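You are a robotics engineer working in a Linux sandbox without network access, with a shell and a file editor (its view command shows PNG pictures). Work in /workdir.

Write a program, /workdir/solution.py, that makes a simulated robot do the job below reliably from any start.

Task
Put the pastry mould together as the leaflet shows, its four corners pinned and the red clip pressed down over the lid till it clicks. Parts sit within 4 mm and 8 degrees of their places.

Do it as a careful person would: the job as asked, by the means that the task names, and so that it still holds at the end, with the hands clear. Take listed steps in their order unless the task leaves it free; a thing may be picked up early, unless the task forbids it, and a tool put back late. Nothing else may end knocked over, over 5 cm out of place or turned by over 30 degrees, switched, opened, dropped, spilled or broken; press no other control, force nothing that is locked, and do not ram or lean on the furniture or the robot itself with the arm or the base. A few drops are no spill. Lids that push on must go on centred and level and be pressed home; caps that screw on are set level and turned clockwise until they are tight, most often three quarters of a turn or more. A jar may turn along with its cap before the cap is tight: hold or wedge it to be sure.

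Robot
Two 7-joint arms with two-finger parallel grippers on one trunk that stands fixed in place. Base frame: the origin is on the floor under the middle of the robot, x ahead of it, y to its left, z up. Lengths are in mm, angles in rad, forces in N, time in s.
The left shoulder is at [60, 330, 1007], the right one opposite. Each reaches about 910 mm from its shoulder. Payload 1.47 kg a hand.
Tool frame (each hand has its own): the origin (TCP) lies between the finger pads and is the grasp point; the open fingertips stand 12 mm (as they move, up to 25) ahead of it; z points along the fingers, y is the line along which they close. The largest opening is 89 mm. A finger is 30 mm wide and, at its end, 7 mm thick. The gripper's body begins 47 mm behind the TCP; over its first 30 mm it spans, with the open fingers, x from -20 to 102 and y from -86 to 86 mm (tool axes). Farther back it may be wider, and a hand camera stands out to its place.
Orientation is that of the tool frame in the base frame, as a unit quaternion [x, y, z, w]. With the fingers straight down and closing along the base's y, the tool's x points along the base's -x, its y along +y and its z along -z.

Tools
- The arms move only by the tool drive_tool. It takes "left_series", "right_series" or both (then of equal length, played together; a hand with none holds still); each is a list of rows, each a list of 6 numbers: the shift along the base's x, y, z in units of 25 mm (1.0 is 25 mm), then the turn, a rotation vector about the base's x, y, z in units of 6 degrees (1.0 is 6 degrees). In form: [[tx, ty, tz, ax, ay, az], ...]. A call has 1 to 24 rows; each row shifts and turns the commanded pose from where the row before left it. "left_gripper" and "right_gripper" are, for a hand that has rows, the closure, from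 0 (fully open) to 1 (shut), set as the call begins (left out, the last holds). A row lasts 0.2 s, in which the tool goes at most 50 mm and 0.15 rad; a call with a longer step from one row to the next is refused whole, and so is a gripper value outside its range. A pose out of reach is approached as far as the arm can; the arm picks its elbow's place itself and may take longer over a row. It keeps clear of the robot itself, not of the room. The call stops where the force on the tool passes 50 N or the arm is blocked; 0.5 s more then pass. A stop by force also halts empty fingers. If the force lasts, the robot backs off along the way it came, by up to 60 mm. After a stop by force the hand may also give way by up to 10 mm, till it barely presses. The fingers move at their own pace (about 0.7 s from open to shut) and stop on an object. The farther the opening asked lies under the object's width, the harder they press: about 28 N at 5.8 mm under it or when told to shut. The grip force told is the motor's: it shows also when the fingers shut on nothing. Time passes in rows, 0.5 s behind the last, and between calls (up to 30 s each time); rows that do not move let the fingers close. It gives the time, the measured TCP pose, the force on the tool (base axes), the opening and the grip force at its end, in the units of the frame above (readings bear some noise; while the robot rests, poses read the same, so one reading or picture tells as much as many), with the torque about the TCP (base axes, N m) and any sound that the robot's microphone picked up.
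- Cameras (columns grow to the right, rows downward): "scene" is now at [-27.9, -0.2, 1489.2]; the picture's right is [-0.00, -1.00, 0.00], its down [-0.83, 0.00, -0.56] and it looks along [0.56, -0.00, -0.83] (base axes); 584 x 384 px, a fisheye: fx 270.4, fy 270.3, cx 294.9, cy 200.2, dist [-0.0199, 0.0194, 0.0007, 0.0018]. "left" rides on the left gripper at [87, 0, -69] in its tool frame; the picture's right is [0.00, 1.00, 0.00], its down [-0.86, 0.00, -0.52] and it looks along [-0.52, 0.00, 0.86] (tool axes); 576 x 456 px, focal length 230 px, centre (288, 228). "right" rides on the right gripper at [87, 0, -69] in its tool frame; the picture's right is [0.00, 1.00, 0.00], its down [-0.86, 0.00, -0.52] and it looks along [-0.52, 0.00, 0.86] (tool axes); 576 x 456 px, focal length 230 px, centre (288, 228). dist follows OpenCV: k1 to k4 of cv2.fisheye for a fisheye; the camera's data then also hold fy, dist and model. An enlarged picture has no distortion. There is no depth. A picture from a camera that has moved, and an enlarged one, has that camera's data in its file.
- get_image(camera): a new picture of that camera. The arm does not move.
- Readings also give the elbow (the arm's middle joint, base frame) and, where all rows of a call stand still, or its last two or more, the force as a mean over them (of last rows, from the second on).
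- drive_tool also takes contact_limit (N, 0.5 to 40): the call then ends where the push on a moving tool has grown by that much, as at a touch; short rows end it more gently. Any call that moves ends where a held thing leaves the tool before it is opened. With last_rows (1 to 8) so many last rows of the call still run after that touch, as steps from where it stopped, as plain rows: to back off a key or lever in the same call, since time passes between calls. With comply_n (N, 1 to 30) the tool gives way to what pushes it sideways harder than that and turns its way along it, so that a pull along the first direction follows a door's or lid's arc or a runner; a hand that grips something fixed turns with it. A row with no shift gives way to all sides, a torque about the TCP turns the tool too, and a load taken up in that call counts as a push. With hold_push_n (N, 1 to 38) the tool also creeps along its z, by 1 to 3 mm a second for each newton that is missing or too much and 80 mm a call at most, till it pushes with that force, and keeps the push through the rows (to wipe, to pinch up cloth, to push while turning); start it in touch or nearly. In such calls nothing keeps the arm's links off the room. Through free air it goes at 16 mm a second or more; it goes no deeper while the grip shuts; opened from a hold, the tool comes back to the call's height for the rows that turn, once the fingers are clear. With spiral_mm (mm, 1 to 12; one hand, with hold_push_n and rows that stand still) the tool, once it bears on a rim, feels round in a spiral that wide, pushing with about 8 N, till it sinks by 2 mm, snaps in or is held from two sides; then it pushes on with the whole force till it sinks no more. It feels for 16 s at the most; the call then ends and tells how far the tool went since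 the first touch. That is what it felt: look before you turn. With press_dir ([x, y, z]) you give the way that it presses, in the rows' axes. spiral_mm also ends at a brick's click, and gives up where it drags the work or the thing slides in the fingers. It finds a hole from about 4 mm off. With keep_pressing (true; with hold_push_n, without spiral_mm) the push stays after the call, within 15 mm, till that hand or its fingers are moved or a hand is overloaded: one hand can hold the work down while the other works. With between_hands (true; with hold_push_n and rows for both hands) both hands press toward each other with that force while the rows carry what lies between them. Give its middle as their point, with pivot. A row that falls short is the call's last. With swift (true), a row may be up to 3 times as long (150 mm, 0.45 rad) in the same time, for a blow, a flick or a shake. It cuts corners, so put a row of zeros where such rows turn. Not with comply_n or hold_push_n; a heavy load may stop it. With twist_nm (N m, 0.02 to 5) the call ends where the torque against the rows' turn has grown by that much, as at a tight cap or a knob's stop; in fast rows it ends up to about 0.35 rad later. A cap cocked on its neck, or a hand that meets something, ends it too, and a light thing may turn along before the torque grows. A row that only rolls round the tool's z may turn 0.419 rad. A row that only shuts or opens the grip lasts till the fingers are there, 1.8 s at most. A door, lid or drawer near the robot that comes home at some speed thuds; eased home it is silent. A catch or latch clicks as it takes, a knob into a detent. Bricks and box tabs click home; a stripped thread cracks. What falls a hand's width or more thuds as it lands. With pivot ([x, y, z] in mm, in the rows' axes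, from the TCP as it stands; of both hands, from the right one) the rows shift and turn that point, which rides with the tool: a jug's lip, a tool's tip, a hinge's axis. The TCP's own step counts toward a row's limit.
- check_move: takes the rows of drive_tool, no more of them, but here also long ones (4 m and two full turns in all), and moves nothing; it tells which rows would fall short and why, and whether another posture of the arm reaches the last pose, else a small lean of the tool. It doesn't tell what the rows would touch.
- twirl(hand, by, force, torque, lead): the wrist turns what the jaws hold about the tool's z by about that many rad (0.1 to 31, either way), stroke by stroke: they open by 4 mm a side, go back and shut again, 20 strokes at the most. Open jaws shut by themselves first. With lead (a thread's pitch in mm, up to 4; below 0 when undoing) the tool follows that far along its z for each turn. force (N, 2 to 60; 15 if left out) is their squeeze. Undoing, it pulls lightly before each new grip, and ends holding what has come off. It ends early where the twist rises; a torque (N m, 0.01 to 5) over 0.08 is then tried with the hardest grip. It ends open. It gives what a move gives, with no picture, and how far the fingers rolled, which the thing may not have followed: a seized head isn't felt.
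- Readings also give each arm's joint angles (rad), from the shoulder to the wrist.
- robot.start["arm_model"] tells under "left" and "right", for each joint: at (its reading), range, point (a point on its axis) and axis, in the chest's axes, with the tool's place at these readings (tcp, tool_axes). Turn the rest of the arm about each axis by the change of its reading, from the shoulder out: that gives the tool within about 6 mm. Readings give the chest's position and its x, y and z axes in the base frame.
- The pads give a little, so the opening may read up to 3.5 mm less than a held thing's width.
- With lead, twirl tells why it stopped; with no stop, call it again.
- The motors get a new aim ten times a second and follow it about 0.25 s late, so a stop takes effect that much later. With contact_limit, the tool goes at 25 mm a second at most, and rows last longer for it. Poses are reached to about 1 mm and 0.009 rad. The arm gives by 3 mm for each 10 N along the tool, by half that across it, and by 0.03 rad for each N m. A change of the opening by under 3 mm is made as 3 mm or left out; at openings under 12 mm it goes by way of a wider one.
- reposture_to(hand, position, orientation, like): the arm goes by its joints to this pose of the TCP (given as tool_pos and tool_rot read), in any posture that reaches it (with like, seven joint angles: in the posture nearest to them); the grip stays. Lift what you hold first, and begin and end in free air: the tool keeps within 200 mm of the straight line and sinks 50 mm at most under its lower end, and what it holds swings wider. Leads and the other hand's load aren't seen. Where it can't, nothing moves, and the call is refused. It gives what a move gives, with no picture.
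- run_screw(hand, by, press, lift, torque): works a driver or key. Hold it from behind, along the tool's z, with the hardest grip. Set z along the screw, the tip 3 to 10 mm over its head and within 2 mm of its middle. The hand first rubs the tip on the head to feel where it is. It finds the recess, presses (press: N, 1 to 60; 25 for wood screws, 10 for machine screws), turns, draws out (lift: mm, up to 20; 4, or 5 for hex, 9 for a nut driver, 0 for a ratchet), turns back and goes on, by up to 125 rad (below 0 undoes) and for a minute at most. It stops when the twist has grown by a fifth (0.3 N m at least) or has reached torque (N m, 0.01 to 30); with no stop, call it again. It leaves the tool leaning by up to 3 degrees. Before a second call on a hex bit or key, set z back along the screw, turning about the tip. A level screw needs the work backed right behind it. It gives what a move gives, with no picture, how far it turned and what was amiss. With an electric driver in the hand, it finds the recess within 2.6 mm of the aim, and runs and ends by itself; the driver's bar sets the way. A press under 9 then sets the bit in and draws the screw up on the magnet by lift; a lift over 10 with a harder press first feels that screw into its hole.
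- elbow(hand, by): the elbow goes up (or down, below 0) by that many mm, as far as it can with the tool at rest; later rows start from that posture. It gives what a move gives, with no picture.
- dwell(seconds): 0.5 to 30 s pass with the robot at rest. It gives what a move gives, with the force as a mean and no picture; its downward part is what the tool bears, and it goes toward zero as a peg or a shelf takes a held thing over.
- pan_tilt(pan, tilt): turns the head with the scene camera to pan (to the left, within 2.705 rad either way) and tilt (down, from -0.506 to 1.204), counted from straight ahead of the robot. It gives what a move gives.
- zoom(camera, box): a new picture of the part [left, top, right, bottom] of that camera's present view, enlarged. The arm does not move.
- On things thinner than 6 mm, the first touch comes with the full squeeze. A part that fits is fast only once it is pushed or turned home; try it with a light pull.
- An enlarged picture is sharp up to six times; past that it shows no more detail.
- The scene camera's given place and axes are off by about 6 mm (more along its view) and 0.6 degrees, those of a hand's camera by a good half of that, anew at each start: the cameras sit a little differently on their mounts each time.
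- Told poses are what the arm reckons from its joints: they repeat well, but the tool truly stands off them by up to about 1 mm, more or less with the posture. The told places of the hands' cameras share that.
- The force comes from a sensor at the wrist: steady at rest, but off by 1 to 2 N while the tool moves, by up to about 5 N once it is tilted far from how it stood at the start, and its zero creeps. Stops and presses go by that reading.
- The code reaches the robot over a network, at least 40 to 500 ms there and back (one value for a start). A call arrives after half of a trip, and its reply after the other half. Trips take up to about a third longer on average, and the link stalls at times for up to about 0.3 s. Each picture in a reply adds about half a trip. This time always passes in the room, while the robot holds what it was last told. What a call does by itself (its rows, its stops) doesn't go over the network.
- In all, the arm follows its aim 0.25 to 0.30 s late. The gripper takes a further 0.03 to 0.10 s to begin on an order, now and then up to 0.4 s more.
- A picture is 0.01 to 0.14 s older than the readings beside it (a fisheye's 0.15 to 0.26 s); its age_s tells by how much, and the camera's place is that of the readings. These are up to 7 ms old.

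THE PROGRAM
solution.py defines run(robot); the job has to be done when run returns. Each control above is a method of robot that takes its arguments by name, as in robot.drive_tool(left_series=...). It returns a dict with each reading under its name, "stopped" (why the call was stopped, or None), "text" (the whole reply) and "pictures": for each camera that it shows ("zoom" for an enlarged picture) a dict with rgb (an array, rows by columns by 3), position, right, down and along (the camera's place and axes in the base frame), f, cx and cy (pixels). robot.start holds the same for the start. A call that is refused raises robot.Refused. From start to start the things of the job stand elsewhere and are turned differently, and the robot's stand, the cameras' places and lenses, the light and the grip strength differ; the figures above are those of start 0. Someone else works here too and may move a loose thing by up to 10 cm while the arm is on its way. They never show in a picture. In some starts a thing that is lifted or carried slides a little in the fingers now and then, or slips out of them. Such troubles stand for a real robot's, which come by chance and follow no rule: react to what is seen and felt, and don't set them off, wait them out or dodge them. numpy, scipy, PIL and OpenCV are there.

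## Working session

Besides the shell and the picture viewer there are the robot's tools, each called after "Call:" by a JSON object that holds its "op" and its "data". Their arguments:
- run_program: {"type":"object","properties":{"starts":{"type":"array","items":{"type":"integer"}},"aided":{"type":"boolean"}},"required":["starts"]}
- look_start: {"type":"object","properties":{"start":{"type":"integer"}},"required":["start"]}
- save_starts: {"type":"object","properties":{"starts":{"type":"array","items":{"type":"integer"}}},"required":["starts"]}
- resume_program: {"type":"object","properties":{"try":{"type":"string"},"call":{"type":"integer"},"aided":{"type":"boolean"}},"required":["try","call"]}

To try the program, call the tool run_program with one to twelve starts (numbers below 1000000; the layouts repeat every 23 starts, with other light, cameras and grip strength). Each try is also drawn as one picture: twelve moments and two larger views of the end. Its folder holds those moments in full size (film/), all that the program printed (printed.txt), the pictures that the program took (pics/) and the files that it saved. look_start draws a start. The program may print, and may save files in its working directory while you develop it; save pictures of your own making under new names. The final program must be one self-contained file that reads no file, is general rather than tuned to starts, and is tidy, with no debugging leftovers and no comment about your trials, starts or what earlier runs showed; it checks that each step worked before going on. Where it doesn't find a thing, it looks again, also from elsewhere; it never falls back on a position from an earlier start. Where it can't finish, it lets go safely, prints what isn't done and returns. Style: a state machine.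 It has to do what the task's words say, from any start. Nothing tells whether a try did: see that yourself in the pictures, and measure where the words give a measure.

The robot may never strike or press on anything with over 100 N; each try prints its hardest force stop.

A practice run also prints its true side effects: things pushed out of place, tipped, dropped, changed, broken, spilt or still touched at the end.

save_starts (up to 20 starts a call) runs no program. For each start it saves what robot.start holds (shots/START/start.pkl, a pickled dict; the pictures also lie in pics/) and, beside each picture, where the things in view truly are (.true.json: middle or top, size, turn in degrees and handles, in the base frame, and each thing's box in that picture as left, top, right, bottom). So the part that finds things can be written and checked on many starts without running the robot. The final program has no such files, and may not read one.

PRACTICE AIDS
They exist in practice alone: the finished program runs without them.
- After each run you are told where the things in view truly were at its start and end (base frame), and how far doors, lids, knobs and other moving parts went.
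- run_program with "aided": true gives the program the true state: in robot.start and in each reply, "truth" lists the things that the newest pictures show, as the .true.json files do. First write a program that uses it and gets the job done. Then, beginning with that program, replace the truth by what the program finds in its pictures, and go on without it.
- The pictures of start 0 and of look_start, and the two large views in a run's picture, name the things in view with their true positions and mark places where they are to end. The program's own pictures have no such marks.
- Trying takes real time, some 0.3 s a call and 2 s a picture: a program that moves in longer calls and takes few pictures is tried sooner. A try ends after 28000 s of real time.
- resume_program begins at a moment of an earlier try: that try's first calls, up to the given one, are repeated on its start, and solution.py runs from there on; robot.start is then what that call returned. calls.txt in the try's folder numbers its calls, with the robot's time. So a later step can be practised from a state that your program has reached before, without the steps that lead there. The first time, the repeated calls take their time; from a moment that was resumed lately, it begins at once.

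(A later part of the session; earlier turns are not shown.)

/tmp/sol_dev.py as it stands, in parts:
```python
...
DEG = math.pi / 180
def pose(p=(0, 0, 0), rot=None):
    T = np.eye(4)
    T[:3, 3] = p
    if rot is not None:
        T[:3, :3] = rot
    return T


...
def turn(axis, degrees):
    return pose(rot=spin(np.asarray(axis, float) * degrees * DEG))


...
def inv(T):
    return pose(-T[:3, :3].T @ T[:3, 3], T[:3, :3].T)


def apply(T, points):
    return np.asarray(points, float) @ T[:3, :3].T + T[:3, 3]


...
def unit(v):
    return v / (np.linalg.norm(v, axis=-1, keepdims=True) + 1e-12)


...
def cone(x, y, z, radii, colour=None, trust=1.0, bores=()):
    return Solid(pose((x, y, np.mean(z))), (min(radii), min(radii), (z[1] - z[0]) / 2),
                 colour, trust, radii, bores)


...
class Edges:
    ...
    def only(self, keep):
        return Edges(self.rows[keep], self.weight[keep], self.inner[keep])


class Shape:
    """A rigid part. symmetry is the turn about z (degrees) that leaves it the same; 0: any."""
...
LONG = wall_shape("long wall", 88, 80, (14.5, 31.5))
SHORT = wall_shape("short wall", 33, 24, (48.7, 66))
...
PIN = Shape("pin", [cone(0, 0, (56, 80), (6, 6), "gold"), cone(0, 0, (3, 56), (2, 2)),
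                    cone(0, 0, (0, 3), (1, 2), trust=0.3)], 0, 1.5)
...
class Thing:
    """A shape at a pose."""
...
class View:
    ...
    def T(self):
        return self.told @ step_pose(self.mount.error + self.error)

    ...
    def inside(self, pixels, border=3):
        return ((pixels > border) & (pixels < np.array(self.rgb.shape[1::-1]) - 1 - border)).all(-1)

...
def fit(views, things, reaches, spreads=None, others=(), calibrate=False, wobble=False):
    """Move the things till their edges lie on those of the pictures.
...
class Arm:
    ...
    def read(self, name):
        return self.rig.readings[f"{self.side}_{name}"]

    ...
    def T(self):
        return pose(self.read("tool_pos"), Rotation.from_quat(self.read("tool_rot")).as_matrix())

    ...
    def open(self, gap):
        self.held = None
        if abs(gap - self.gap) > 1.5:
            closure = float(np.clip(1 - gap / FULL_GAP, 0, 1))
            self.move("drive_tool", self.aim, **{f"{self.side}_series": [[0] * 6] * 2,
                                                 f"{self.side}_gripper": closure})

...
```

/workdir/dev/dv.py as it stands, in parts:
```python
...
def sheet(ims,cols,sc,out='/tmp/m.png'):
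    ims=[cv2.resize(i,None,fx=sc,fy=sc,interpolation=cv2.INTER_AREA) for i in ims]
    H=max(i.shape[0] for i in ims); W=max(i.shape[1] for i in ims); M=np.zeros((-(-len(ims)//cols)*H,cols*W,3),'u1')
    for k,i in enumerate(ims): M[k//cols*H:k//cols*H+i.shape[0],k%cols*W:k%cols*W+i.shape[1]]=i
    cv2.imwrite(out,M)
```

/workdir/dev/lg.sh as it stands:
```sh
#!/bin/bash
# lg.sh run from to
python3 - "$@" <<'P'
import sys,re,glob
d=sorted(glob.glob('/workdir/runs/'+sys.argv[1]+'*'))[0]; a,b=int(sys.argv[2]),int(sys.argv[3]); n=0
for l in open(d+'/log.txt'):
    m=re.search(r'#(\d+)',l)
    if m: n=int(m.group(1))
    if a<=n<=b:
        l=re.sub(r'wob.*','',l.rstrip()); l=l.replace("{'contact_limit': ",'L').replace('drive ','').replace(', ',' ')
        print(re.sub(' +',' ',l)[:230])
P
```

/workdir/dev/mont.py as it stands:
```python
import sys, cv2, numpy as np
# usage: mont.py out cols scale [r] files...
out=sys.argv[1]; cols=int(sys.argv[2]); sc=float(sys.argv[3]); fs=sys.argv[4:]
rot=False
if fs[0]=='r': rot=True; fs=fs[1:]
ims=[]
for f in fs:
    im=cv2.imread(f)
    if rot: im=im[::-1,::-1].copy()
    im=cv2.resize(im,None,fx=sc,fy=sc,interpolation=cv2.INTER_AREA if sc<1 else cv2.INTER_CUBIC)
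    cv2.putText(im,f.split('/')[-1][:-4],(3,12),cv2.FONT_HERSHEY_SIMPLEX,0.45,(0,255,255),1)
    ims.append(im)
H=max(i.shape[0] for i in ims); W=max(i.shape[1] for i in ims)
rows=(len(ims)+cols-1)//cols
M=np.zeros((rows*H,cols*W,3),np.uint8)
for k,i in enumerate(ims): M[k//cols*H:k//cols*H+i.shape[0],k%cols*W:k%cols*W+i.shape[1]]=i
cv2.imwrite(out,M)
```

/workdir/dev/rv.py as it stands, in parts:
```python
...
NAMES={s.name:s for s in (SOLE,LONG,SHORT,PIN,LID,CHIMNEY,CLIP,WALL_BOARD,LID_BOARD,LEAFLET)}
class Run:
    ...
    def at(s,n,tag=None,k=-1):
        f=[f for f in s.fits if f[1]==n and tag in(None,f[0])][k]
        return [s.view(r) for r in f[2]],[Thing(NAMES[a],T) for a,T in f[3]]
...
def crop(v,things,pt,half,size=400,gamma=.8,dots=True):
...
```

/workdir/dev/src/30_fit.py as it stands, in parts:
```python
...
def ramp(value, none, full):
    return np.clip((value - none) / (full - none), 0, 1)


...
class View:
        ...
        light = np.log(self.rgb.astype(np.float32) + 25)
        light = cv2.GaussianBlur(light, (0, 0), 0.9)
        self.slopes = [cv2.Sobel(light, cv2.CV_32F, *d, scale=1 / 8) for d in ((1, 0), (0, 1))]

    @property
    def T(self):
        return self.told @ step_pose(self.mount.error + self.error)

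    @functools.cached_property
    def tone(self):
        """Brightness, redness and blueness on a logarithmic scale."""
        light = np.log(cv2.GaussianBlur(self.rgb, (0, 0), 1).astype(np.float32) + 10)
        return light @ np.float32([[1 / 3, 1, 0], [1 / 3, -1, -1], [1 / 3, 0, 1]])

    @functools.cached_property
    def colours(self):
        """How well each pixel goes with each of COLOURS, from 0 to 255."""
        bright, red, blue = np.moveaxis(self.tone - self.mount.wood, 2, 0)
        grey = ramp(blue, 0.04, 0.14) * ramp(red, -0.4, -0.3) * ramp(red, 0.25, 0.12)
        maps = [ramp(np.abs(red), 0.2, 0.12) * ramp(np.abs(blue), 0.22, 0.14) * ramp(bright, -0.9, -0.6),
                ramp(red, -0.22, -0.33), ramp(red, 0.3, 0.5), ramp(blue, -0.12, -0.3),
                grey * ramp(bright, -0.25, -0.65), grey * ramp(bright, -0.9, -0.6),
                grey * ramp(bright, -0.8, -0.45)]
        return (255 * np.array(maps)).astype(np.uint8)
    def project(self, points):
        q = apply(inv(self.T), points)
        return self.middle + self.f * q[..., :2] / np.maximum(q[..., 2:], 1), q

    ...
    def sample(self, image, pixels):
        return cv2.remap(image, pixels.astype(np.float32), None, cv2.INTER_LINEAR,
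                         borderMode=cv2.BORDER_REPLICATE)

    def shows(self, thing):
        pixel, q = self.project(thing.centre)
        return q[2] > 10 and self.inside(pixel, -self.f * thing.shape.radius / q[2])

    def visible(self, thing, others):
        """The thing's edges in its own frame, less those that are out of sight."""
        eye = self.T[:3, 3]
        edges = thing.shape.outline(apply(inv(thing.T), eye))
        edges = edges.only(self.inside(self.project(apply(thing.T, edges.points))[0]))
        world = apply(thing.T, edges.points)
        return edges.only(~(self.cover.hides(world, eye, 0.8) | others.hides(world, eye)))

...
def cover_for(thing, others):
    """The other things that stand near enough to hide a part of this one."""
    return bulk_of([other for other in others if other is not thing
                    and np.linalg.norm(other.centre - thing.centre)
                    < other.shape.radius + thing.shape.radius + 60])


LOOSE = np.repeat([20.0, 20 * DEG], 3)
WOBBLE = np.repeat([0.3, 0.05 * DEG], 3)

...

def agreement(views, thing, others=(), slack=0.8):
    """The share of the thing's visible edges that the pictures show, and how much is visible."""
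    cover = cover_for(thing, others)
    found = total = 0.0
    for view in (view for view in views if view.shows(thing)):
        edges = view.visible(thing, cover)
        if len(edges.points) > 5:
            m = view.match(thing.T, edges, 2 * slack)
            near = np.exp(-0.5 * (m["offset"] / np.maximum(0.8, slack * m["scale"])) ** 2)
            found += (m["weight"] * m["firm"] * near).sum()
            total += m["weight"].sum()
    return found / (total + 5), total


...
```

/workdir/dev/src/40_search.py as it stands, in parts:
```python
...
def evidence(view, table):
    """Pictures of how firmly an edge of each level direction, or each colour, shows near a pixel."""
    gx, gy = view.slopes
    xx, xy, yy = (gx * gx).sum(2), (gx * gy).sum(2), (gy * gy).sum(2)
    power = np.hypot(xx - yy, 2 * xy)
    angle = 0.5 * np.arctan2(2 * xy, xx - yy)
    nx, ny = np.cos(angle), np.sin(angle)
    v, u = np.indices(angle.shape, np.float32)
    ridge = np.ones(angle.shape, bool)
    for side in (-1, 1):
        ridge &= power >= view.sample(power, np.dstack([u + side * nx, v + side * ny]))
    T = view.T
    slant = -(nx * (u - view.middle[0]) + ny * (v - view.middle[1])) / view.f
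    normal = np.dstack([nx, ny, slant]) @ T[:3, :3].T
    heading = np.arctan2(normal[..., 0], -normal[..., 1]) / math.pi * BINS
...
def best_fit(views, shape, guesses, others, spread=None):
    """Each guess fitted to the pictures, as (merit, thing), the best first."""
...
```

```bash
cd /workdir && cat runs/013_start3/log.txt | cut -c1-900; cd runs/013_start3; python3 /workdir/dev/mont.py /tmp/m.png 6 0.45 e*_a.png
```

```text
(0, 0) 0(0.0,-0.4)0.2 -1(-0.1,-0.3)0.2 -2(0.1,-0.5)0.4 -3(0.0,-0.4)0.2 -4(0.1,-0.5)0.1 -5(0.1,-0.5)0.1 -6(-0.2,-0.5)0.3 -7(0.0,-0.3)0.3 -8(0.0,-0.4)0.4 -9(0.0,-0.4)0.3
(0, 1) 0(0.1,1.1)-0.1 -1(0.0,1.2)0.1 -2(0.1,1.1)0.0 -3(0.3,1.1)0.1 -4(0.2,1.3)0.0 -5(0.4,1.2)0.0 -5(0.4,1.2)0.2 -6(0.1,1.1)0.0 -7(0.1,0.9)0.1 -8(0.2,0.7)0.0
(0, -1) 0(-0.2,-1.3)0.2 -1(-0.4,-1.0)0.3 -2(-0.4,-1.1)0.2 -3(-0.2,-1.1)0.0 -3(-0.2,-1.1)0.1 -5(-0.1,-1.1)-0.1 -6(-0.2,-1.2)0.0 -7(-0.4,-1.1)0.3 -7(-0.3,-1.0)0.2 -8(0.1,-1.1)0.2
(1, 0) 0(1.0,0.0)0.1 -1(1.1,0.0)0.1 -2(1.1,-0.2)-0.1 -3(1.1,-0.2)0.2 -3(1.2,-0.2)0.2 -4(1.2,-0.2)0.2 -5(1.2,-0.2)0.2 -6(1.1,-0.3)0.2 -7(1.3,-0.3)0.1 -8(1.3,-0.3)0.3
(-1, 0) 1(-1.1,-0.2)0.3 0(-1.1,-0.4)0.1 -1(-0.9,-0.4)0.1 -3(-1.2,-0.7)0.1 -3(-0.8,-0.4)-0.1 -3(-0.7,-0.4)-0.1 -5(-0.9,-0.4)0.0 -7(-0.7,-0.4)0.0 -7(-0.8,-0.5)0.0 -7(-0.8,-0.5)-0.2
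(0, 1.8) 1(-0.1,1.3)0.1 0(0.2,1.2)0.3 -1(0.2,1.2)0.3 -2(0.3,1.1)0.2 -3(0.1,1.0)0.3 -4(0.2,1.2)0.2 -5(0.1,1.1)0.2 -5(0.1,1.1)0.3 -7(0.1,1.2)0.2 -8(0.2,1.1)0.2
(0, -1.8) 2(-0.1,-2.3)0.0 1(-0.2,-2.1)0.0 0(-0.1,-2.2)0.1 -1(0.0,-2.2)0.0 -2(-0.2,-2.2)0.1 -3(-0.2,-2.2)-0.1 -5(-0.4,-2.4)-0.1 -6(-0.1,-2.2)-0.1 -7(-0.3,-2.4)-0.1 -8(-0.2,-2.5)0.1
(1.8, 0) 1(1.8,-0.3)0.2 1(1.8,-0.5)0.1 -1(1.8,-0.3)-0.1 -1(1.8,-0.5)0.1 -3(1.9,-0.2)0.1 -3(1.6,-0.3)0.4 -5(1.6,-0.2)0.2 -6(1.7,-0.6)0.4 -7(1.7,-0.6)0.5 -8(1.5,-0.4)0.4
(-1.8, 0) 2(-1.6,-0.5)-0.1 1(-1.6,-0.3)-0.1 -1(-1.5,-0.4)-0.1 -2(-1.4,-0.6)0.0 -2(-1.4,-0.5)0.1 -3(-1.3,-0.5)0.1 -4(-1.6,-0.5)0.2 -5(-1.5,-0.7)0.2 -6(-1.7,-0.7)0.0 -7(-1.6,-0.8)0.1
(0, 2.6) 2(-0.1,2.7)0.1 1(0.0,2.8)-0.1 1(0.0,2.8)-0.2 -1(0.1,2.7)2.2
(2.6, 0) 3(2.4,0.3)0.1 1(2.2,0.1)-0.1 1(2.1,0.1)0.1 0(2.4,0.2)0.0 -2(2.2,0.3)0.1 -3(2.2,0.3)-0.2 -4(2.3,0.0)-0.1 -5(2.1,0.2)-0.2 -6(2.1,0.0)-0.1 -7(2.0,0.2)-0.1
clock: 525.1
left_tool_pos: [250.0, 640.1, 1050.2]
left_tool_rot: [0.985, 0.174, 0.0, 0.0]
left_ft_force: [0.2, 0.3, 0.2]
left_moment: [-0.03, 0.04, -0.01]
left_finger_gap: 32.0
left_gripper_force: 0.0
left_joint angles: [-1.033, -0.393, 0.01, 2.189, 0.003, 1.346, -0.675]
left_elbow: [28.2, 275.1, 1297.9]
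right_tool_pos: [420.5, -53.1, 907.2]
right_tool_rot: [0.758, 0.65, -0.034, 0.031]
right_ft_force: [-0.3, 0.3, -0.3]
right_moment: [-0.06, -0.04, 0.03]
right_finger_gap: 11.2
right_gripper_force: 28.3
right_joint angles: [0.569, 0.066, 0.115, 2.129, -0.084, 1.014, -0.684]
right_elbow: [116.8, -285.9, 1296.1]
right joints allow a turn about the tool's z of: [3.665, -2.269]
chest position: [0.0, -0.1, 1006.8]
chest axes: [[1.0, 0.0, 0.0], [0.0, 1.0, 0.0], [0.0, 0.0, 1.0]]
head pan, tilt: [-0.002, 0.899]
```

View /tmp/m.png

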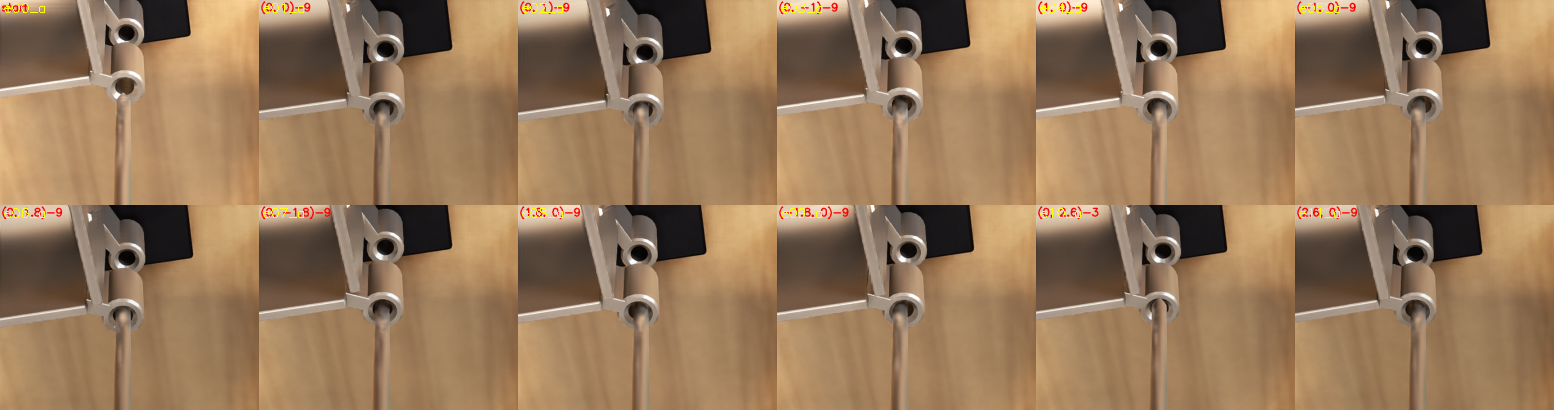

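```bash
cd /workdir && cat > /tmp/a.py <<'E'
exec(open('/workdir/dev/dv.py').read()); exec(open('/workdir/dev/rv.py').read())
ims=[[],[],[]]
for r,ns in (('011_start10',(333,348)),('011_start3',(324,360,372)),('011_start11',(318,))):
  R=Run(r); print([f[1] for f in R.fits if 305<f[1]<365])
  for n in ns:
    n=min((f[1] for f in R.fits if f[0]=='gauge'),key=lambda k:abs(k-n))
    vs,ths=R.at(n); pin=max([t for t in ths if t.shape is PIN],key=lambda t:t.T[2,3])
    for k,v in enumerate(vs): ims[k].append(crop(v,[t for t in ths if t.shape in (PIN,SHORT,LONG)],apply(pin.T,(0,0,-8)),34,300))
    ims[2].append(crop(v,[],apply(pin.T,(0,0,-8)),34,300))
sheet(sum(ims,[]),6,1)
E
python3 /tmp/a.py; dev/lg.sh 011_start11 312 345 | grep -v " L6"
```

```text
[312, 317, 326, 329, 333, 339, 345, 348, 354, 357]
[309, 312, 315, 321, 324, 332, 336, 345, 349, 355, 360]
[315, 318, 322, 328, 334, 339, 345, 348, 354, 360]
 #312 491s repos r n0 [332.1 -56.9 976.4] F [0.3 0.1 -0.5] gap 11.1
 #313 492s r n2 [331.7 -57.2 933.5] F [0.2 0.1 -0.2] gap 11.1
 gauge #315 d [-1.9 0.8 4.3] [ 0.5 6.1 -0. ] m 0.63 sole 0.56 [ 1. -2.3 85.4] 
 gauge #318 d [-0.8 0.2 0.8] [ 0.2 0.4 -0. ] m 0.60 sole 0.54 [ 0.9 -0.1 89.6] 
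 #320 499s r n6 L5} [334.6 -65.5 910.0] F [0.3 0.3 -0.4] gap 11.1
 gauge #322 d [ 0.6 0.3 -0.3] [ 0.1 -0.5 -0. ] m 0.61 sole 0.50 [ 0.5 0.9 62. ] 
 #325 504s r n11 L5.0} [334.7 -64.4 899.2] F [0.1 0.0 0.3] gap 11.5 STOP stopped in row 4 (right hand): the force on the tool changed by as much as was asked; the commanded pose now lies on the row's line as far along as t
 #326 506s r n3 [336.1 -64.5 910.3] F [0.3 0.3 -0.5] gap 11.5
 gauge #328 d [-0.2 0.2 -0.6] [-0.6 -0.3 0.1] m 0.61 sole 0.49 [-0.2 0.4 62.9] 
 #331 510s r n11 L5.0} [334.9 -64.1 899.3] F [0.2 0.2 0.2] gap 11.5 STOP stopped in row 4 (right hand): the force on the tool changed by as much as was asked; the commanded pose now lies on the row's line as far along as t
 #332 512s r n3 [335.9 -63.6 909.1] F [0.3 0.2 -0.7] gap 11.5
 gauge #334 d [ 0.1 0.2 -0.2] [-0.1 0.5 0. ] m 0.63 sole 0.50 [-0.4 -0.1 61.7] 
 #336 516s r n11 L5.0} [335.9 -64.4 898.7] F [0.3 0.1 -0.5] gap 11.5 STOP stopped in row 4 (right hand): the force on the tool changed by as much as was asked; the commanded pose now lies on the row's line as far along as t
 #337 517s r n3 [335.6 -65.3 909.6] F [0.4 0.3 -0.6] gap 11.5
 gauge #339 d [-0.3 -0. 0.6] [-0. -0.1 0. ] m 0.62 sole 0.50 [ 0.1 0.8 61.7] 
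 #342 522s r n11 L5.0} [335.8 -63.9 898.7] F [0.3 0.1 -0.3] gap 11.1 STOP stopped in row 5 (right hand): the force on the tool changed by as much as was asked; the commanded pose now lies on the row's line as far along as t
 #343 523s r n3 [334.8 -63.0 910.4] F [0.3 0.2 -0.5] gap 11.1
 gauge #345 d [-0.6 -0. 0.1] [-0.4 0. 0. ] m 0.57 sole 0.49 [ 1.7 -2.1 62.4] 
```

View /tmp/m.png

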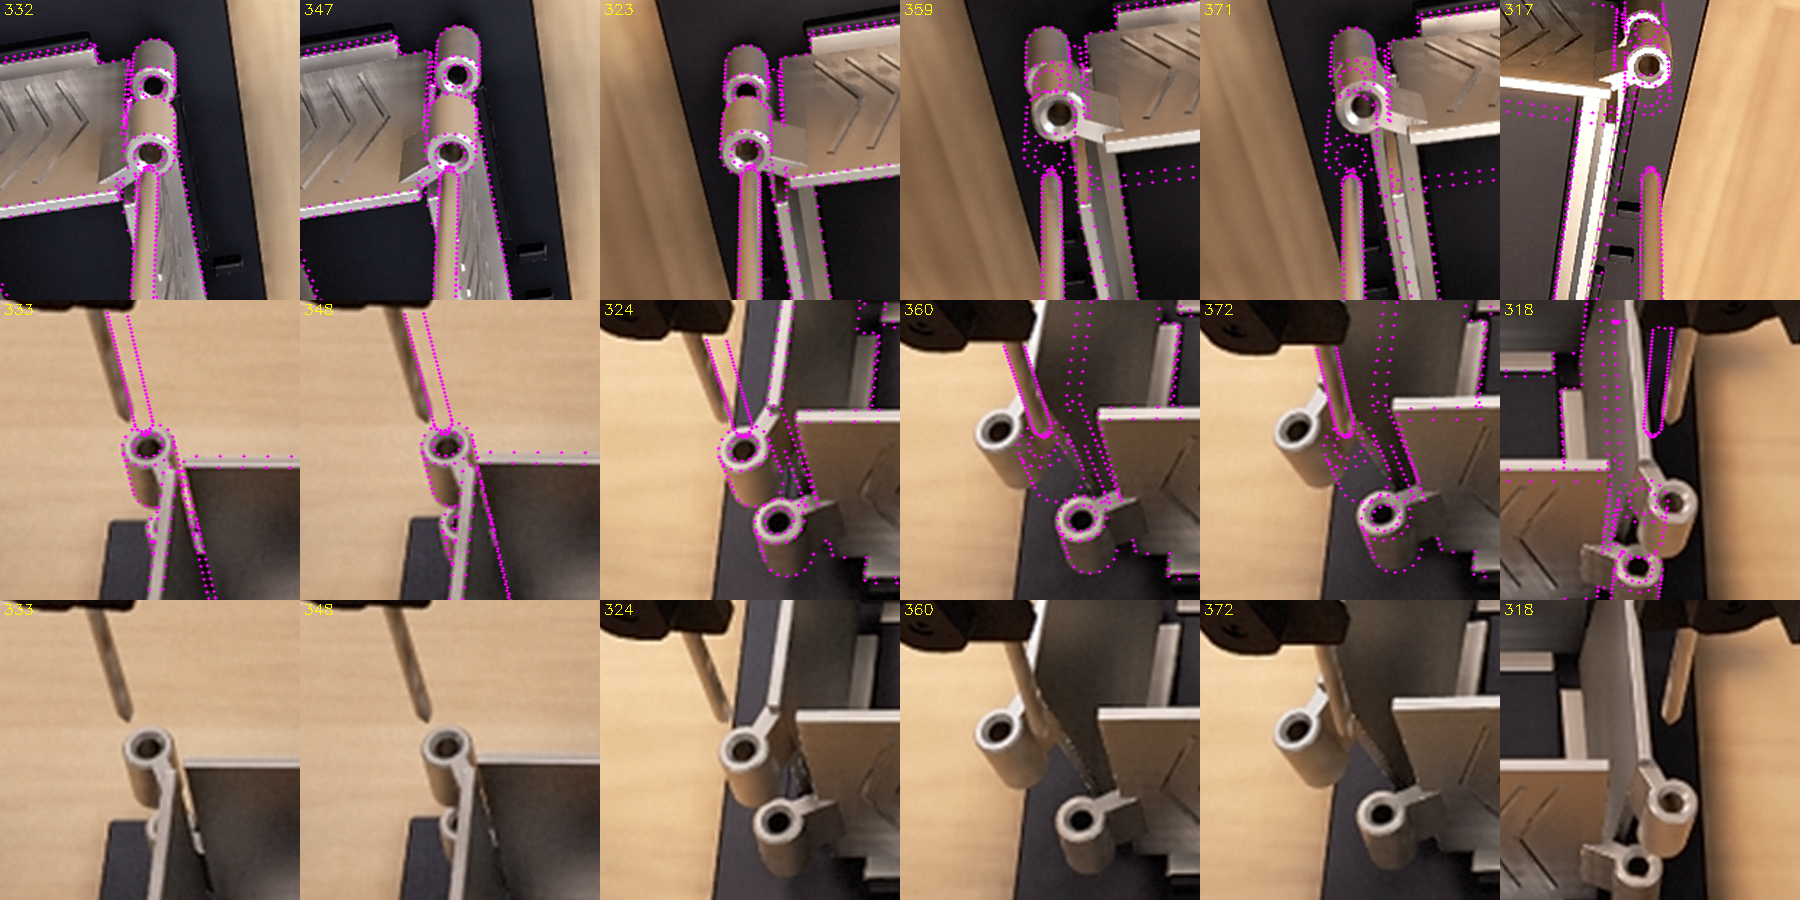

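```bash
cd /workdir && python3 - <<'E'
p='dev/src/30_fit.py'; s=open(p).read()
s=s.replace('''    @functools.cached_property
    def colours(self):''','''    @functools.cached_property
    def grain(self):
        """For each pixel, the squared slope as a vector at twice the slope's angle."""
        gx, gy = self.slopes
        return np.dstack([(gx * gx - gy * gy).sum(2), 2 * (gx * gy).sum(2)])

    @functools.cached_property
    def colours(self):''')
s=s.replace("WOBBLE = np.repeat([0.3, 0.05 * DEG], 3)","WOBBLE = np.repeat([0.5, 0.08 * DEG], 3)")
s=s.replace('''def agreement(views''','''def grid(pivot, axis, degrees, xs=(0,), ys=(0,), zs=(0,)):
    """Moves in the base frame: turns about the pivot's axis and shifts along its axes."""
    turns = np.array([turn(axis, a) for a in degrees])
    moves = np.repeat(turns[:, None], len(xs) * len(ys) * len(zs), 1)
    moves[..., :3, 3] = list(itertools.product(xs, ys, zs))
    return pivot @ moves.reshape(-1, 4, 4) @ inv(pivot)


def scan(views, thing, moves, others, count=3):
    """Of the poses that the moves lead to, a few distinct ones whose edges the pictures show best."""
    cover, score = cover_for(thing, others), np.zeros(len(moves))
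    for view in (view for view in views if view.shows(thing)):
        edges = view.visible(thing, cover)
        if len(edges.points) > 5:
            edges = edges.only(np.linspace(0, len(edges.points) - 1, 120).astype(int))
            ends = [apply(thing.T, edges.points + k * edges.tangents) for k in (0, 0.1)]
            here, there = (view.project(end @ moves[:, :3, :3].transpose(0, 2, 1) + moves[:, None, :3, 3])[0]
                           for end in ends)
            u, v = np.moveaxis(unit(there - here), 2, 0)
            a, b = np.moveaxis(view.sample(view.grain, here), 2, 0)
            power = np.hypot(a, b) + 0.04 ** 2
            score += ramp((a * (v * v - u * u) - b * 2 * u * v) / power, 0.3, 1) @ edges.weight
    corners = apply(thing.T, thing.shape.centre + thing.shape.half * [[1, 1, 1], [-1, -1, -1], [1, -1, -1]])
    corners = corners @ moves[:, :3, :3].transpose(0, 2, 1) + moves[:, None, :3, 3]
    found = []
    for _ in range(count):
        best = score.argmax()
        found.append(moves[best] @ thing.T)
        score[np.linalg.norm(corners - corners[best], axis=2).max(1) < 2.5] = -1
    return found


def agreement(views''')
open(p,'w').write(s)
p='dev/src/40_search.py'; s=open(p).read()
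s=s.replace('''    gx, gy = view.slopes
    xx, xy, yy = (gx * gx).sum(2), (gx * gy).sum(2), (gy * gy).sum(2)
    power = np.hypot(xx - yy, 2 * xy)
    angle = 0.5 * np.arctan2(2 * xy, xx - yy)
''','''    power = np.hypot(view.grain[..., 0], view.grain[..., 1])
    angle = 0.5 * np.arctan2(view.grain[..., 1], view.grain[..., 0])
''')
open(p,'w').write(s)
E
cat > /tmp/a.py <<'E'
exec(open('/workdir/dev/dv.py').read()); exec(open('/workdir/dev/rv.py').read())
ims=[[],[]]
for r,ns in (('011_start10',(333,348)),('011_start3',(212,215,324,360)),('011_start11',(318,345))):
  R=Run(r)
  for n in ns:
    n=min((f[1] for f in R.fits if f[0]=='gauge'),key=lambda k:abs(k-n))
    vs,ths=R.at(n); pin=max([t for t in ths if t.shape is PIN],key=lambda t:t.T[2,3]); others=[t for t in ths if t is not pin]
    tool=min((h.T for h in vs[0].hands[::3]),key=lambda T:np.linalg.norm(T[:3,3]-pin.centre))
    t=time.time()
    spread=np.kron(np.eye(2),tool[:3,:3])*(1.5,.5,1.5,.5*DEG,1.5*DEG,.5*DEG)
    g=scan(vs,pin,grid(tool@pose((0,0,17)),Y,np.arange(-12,12.1,.8),np.arange(-6,6.1,1),[0],np.arange(-7,8.1,1)),others); t1=time.time()-t
    res=[best_fit(vs,PIN,[T],others,spread)[0] for T in [pin.T]+g]
    print(n,'%.2fs %.2fs'%(t1,time.time()-t),*['%.2f %s'%(m,np.round((inv(tool)@th.T-inv(tool)@pin.T)[:3,3],1)) for m,th in res])
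    pin.T=max(res,key=lambda e:e[0])[1].T
    for k,v in enumerate(vs): ims[k].append(crop(v,[pin],apply(pin.T,(0,0,12)),30,220))
sheet(sum(ims,[]),8,1)
E
python3 /tmp/a.py
```

```text
333 0.29s 0.38s 0.55 [0.1 0.  0. ] 0.60 [ 3.8  0.2 -5. ] 0.60 [ 3.1  0.1 -5.9] 0.63 [ 3.5  0.1 -3.7]
348 0.22s 0.33s 0.55 [ 0.1 -0.   0. ] 0.59 [ 3.3  0.2 -5. ] 0.56 [ 4.   0.1 -3.4] 0.59 [ 3.   0.1 -5.7]
212 0.21s 0.32s 0.59 [ 0.1 -0.   0.1] 0.53 [ 2.5  0.  -4.7] 0.50 [ 2.3  0.1 -5.9] 0.54 [ 2.7  0.1 -3.6]
215 0.19s 0.30s 0.57 [ 0.3 -0.  -0.3] 0.51 [ 1.6  0.  -3.7] 0.49 [ 0.9  0.  -2.9] 0.48 [ 1.2  0.  -5.1]
324 0.25s 0.36s 0.60 [ 0. -0.  0.] 0.58 [ 4.   0.  -5.1] 0.59 [ 2.9  0.1 -5. ] 0.55 [ 4.3  0.  -4. ]
360 0.20s 0.31s 0.55 [-0.  0.  0.] 0.55 [-0.  0.  0.] 0.50 [ 1.1 -0.   1.3] 0.56 [ 0.6 -0.   0.4]
318 0.20s 0.32s 0.59 [ 0.1 -0.  -0. ] 0.58 [ 3.3  0.  -6.2] 0.47 [-1.9 -0.   4. ] 0.59 [ 0.1 -0.  -0. ]
345 0.20s 0.32s 0.58 [ 0.1  0.  -0. ] 0.58 [ 3.3  0.  -6.4] 0.56 [ 3.8 -0.  -4.6] 0.56 [ 3.5 -0.  -4. ]
```

View /tmp/m.png

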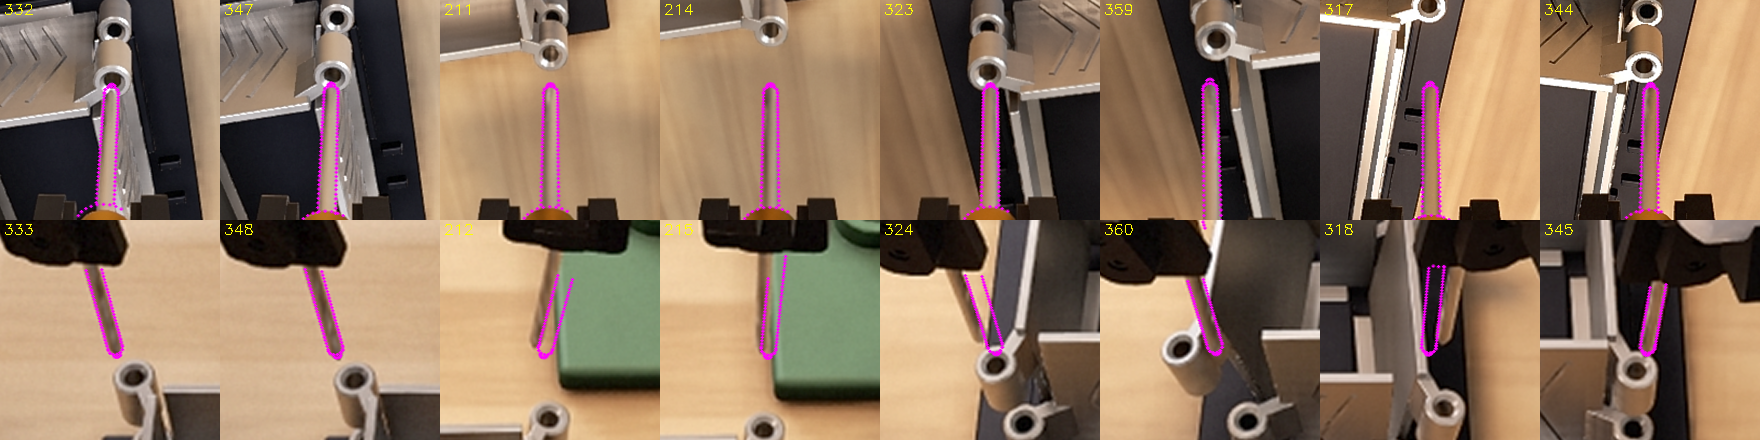

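```bash
cd /workdir && cat > /tmp/a.py <<'E'
exec(open('/workdir/dev/dv.py').read()); exec(open('/workdir/dev/rv.py').read())
ims=[]
for r,ns in (('011_start10',(333,)),('011_start3',(219,))):
  R=Run(r)
  for n in ns:
    vs,ths=R.at(n); pin=max([t for t in ths if t.shape is PIN],key=lambda t:t.T[2,3]); others=[t for t in ths if t is not pin]
    tool=min((h.T for h in vs[0].hands[::3]),key=lambda T:np.linalg.norm(T[:3,3]-pin.centre))
    pin.T=scan(vs,pin,grid(tool@pose((0,0,17)),Y,np.arange(-12,12.1,.8),np.arange(-6,6.1,.5),[0],np.arange(-7,8.1,.5)),others)[0]
    print(inv(tool)@pin.T)
    ims.append(crop(vs[0],[pin],apply(pin.T,(0,0,58)),24,520,.6))
R=Run('011_start3'); vs,ths=R.at(411,'release') if 0 else R.at(415,'release')
pin=[t for t in ths if t.shape is PIN and vs[0].inside(vs[0].project(t.centre)[0])]
ims.append(crop(vs[1],[t for t in ths if t.shape is PIN],apply([t for t in ths if t.shape is PIN][0].T,(0,0,58)),30,520,.6))
sheet(ims,3,1)
E
python3 /tmp/a.py
```

```text
[[ 1.   -0.   -0.06  4.88]
 [-0.   -1.   -0.01  0.86]
 [-0.06  0.01 -1.   87.  ]
 [ 0.    0.    0.    1.  ]]
[[ 1.    0.01 -0.09  5.8 ]
 [ 0.01 -1.    0.    0.51]
 [-0.09 -0.   -1.   88.04]
 [ 0.    0.    0.    1.  ]]
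```

View /tmp/m.png

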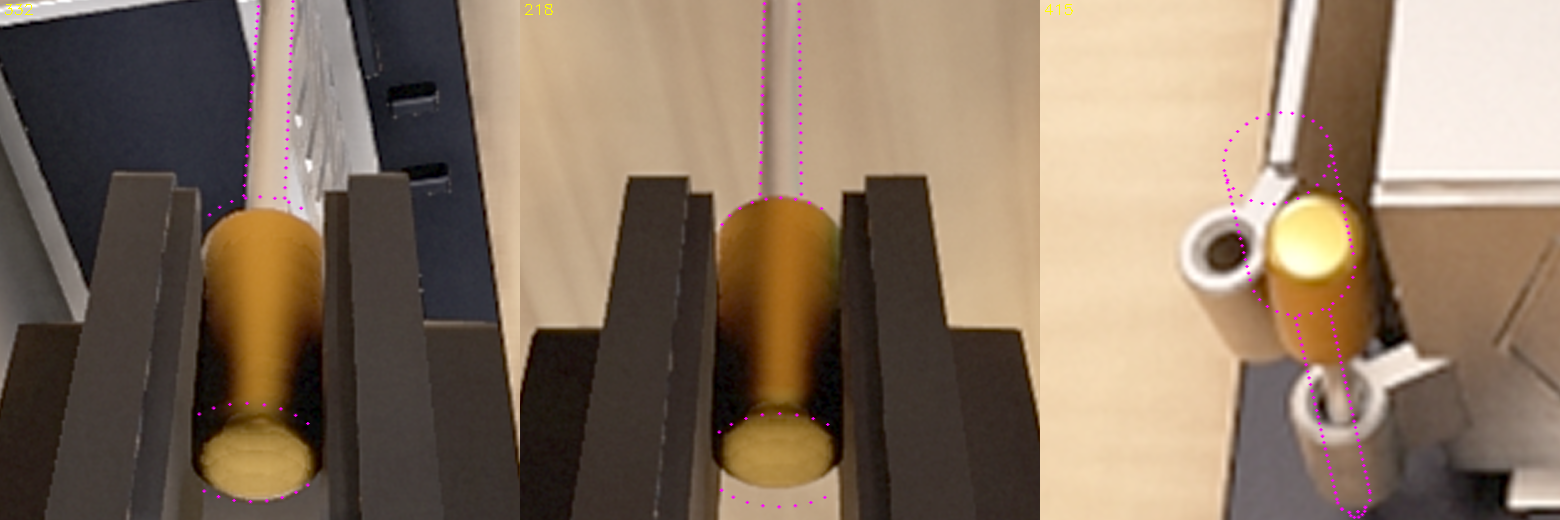

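```bash
cd /workdir && cat > /tmp/a.py <<'E'
exec(open('/workdir/dev/dv.py').read()); exec(open('/workdir/dev/rv.py').read())
import sol_dev
cases=[]
for r in ('011_start10','011_start3','011_start11'):
  R=Run(r); k=0
  for f in R.fits:
    if f[0]!='gauge': continue
    ths=[Thing(NAMES[a],T) for a,T in f[3]]; pins=[t for t in ths if t.shape is PIN and t.T[2,3]>800]
    if not pins: continue
    k+=1
    if k%4: continue
    R.mounts={}; vs,ths=R.at(f[1],'gauge'); pin=max([t for t in ths if t.shape is PIN],key=lambda t:t.T[2,3]); others=[t for t in ths if t is not pin]
    tool=min((h.T for h in vs[0].hands[::3]),key=lambda T:np.linalg.norm(T[:3,3]-pin.centre))
    T=scan(vs,pin,grid(tool@pose((0,0,17)),Y,np.arange(-12,12.1,.8),np.arange(-6,6.1,1),[0],np.arange(-7,8.1,1)),others)[0]
    cases.append((vs,T,others,np.kron(np.eye(2),tool[:3,:3])*(1.5,.5,1.5,.5*DEG,1.5*DEG,.5*DEG),tool))
print(len(cases))
def mk(p):
    return Shape('pin',[cone(0,0,(p['z0'],p['L']-p['dz']),(p['r'],p['r']),'gold'),cone(0,0,(p['L']-p['dz'],p['L']),(p['r'],p['rt']),None,1),cone(0,0,(p['tl'],p['z0']),(p['rs'],p['rs'])),cone(0,0,(0,p['tl']),(p['tr'],p['rs']),trust=.3)],0,1.5)
def score(p,show=False):
    sh=mk(p); out=[]
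    for vs,T,others,spread,tool in cases:
        th=Thing(sh,T); fit(vs,[th],(1.5,1.2,1,1),[spread],others); out.append([agreement([v],th,others,.35)[0] for v in vs]+list((inv(tool)@th.T)[:3,3]))
    out=np.array(out)
    if show: print(out)
    return out[:,:2].mean()
p=dict(z0=56,L=80,dz=1.2,r=5.7,rt=4.6,rs=2,tl=3,tr=.6); best=score(p); print(best)
for it in range(2):
  for k,d in (('r',.2),('rt',.3),('dz',.5),('rs',.15),('z0',.6),('tl',1),('tr',.3)):
    for s in (1,-1):
        imp=False
        while True:
            q=dict(p); q[k]+=s*d/(it+1)
            if q[k]<=.05: break
            v=score(q)
            if v>best+1e-3: p,best,imp=q,v,True
            else: break
        if imp: break
  print(best,p,flush=True)
score(p,True)
E
timeout 560 python3 /tmp/a.py
```

```text
16
0.5494342017981022
0.5787365321876072 {'z0': 56.6, 'L': 80, 'dz': 0.19999999999999996, 'r': 5.3, 'rt': 4.6, 'rs': 2, 'tl': 2.0, 'tr': 0.6}
0.5841269596134404 {'z0': 56.300000000000004, 'L': 80, 'dz': 0.19999999999999996, 'r': 5.3, 'rt': 4.6, 'rs': 2, 'tl': 2.5, 'tr': 0.6}
[[  0.6    0.52   6.75   0.67  86.61]
 [  0.65   0.62  10.62   1.28  86.38]
 [  0.64   0.54   7.53  -0.07  87.09]
 [  0.62   0.47   6.85  -0.64  85.41]
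 [  0.64   0.62   6.23  -0.01  89.22]
 [  0.68   0.5    5.63   1.13  87.94]
 [  0.61   0.59   3.89   0.72  88.4 ]
 [  0.66   0.64   3.33   0.39  88.08]
 [  0.69   0.48   6.48   0.69  87.83]
 [  0.73   0.5   15.31  -0.45  86.68]
 [  0.72   0.45  15.9    0.07  85.77]
 [  0.56   0.43  -4.41   0.8   84.22]
 [  0.74   0.37   4.59   0.27  86.4 ]
 [  0.41   0.27 -16.33   1.27  91.78]
 [  0.73   0.56   5.73   1.37  87.24]
 [  0.74   0.7    4.13   1.79  85.79]]
```

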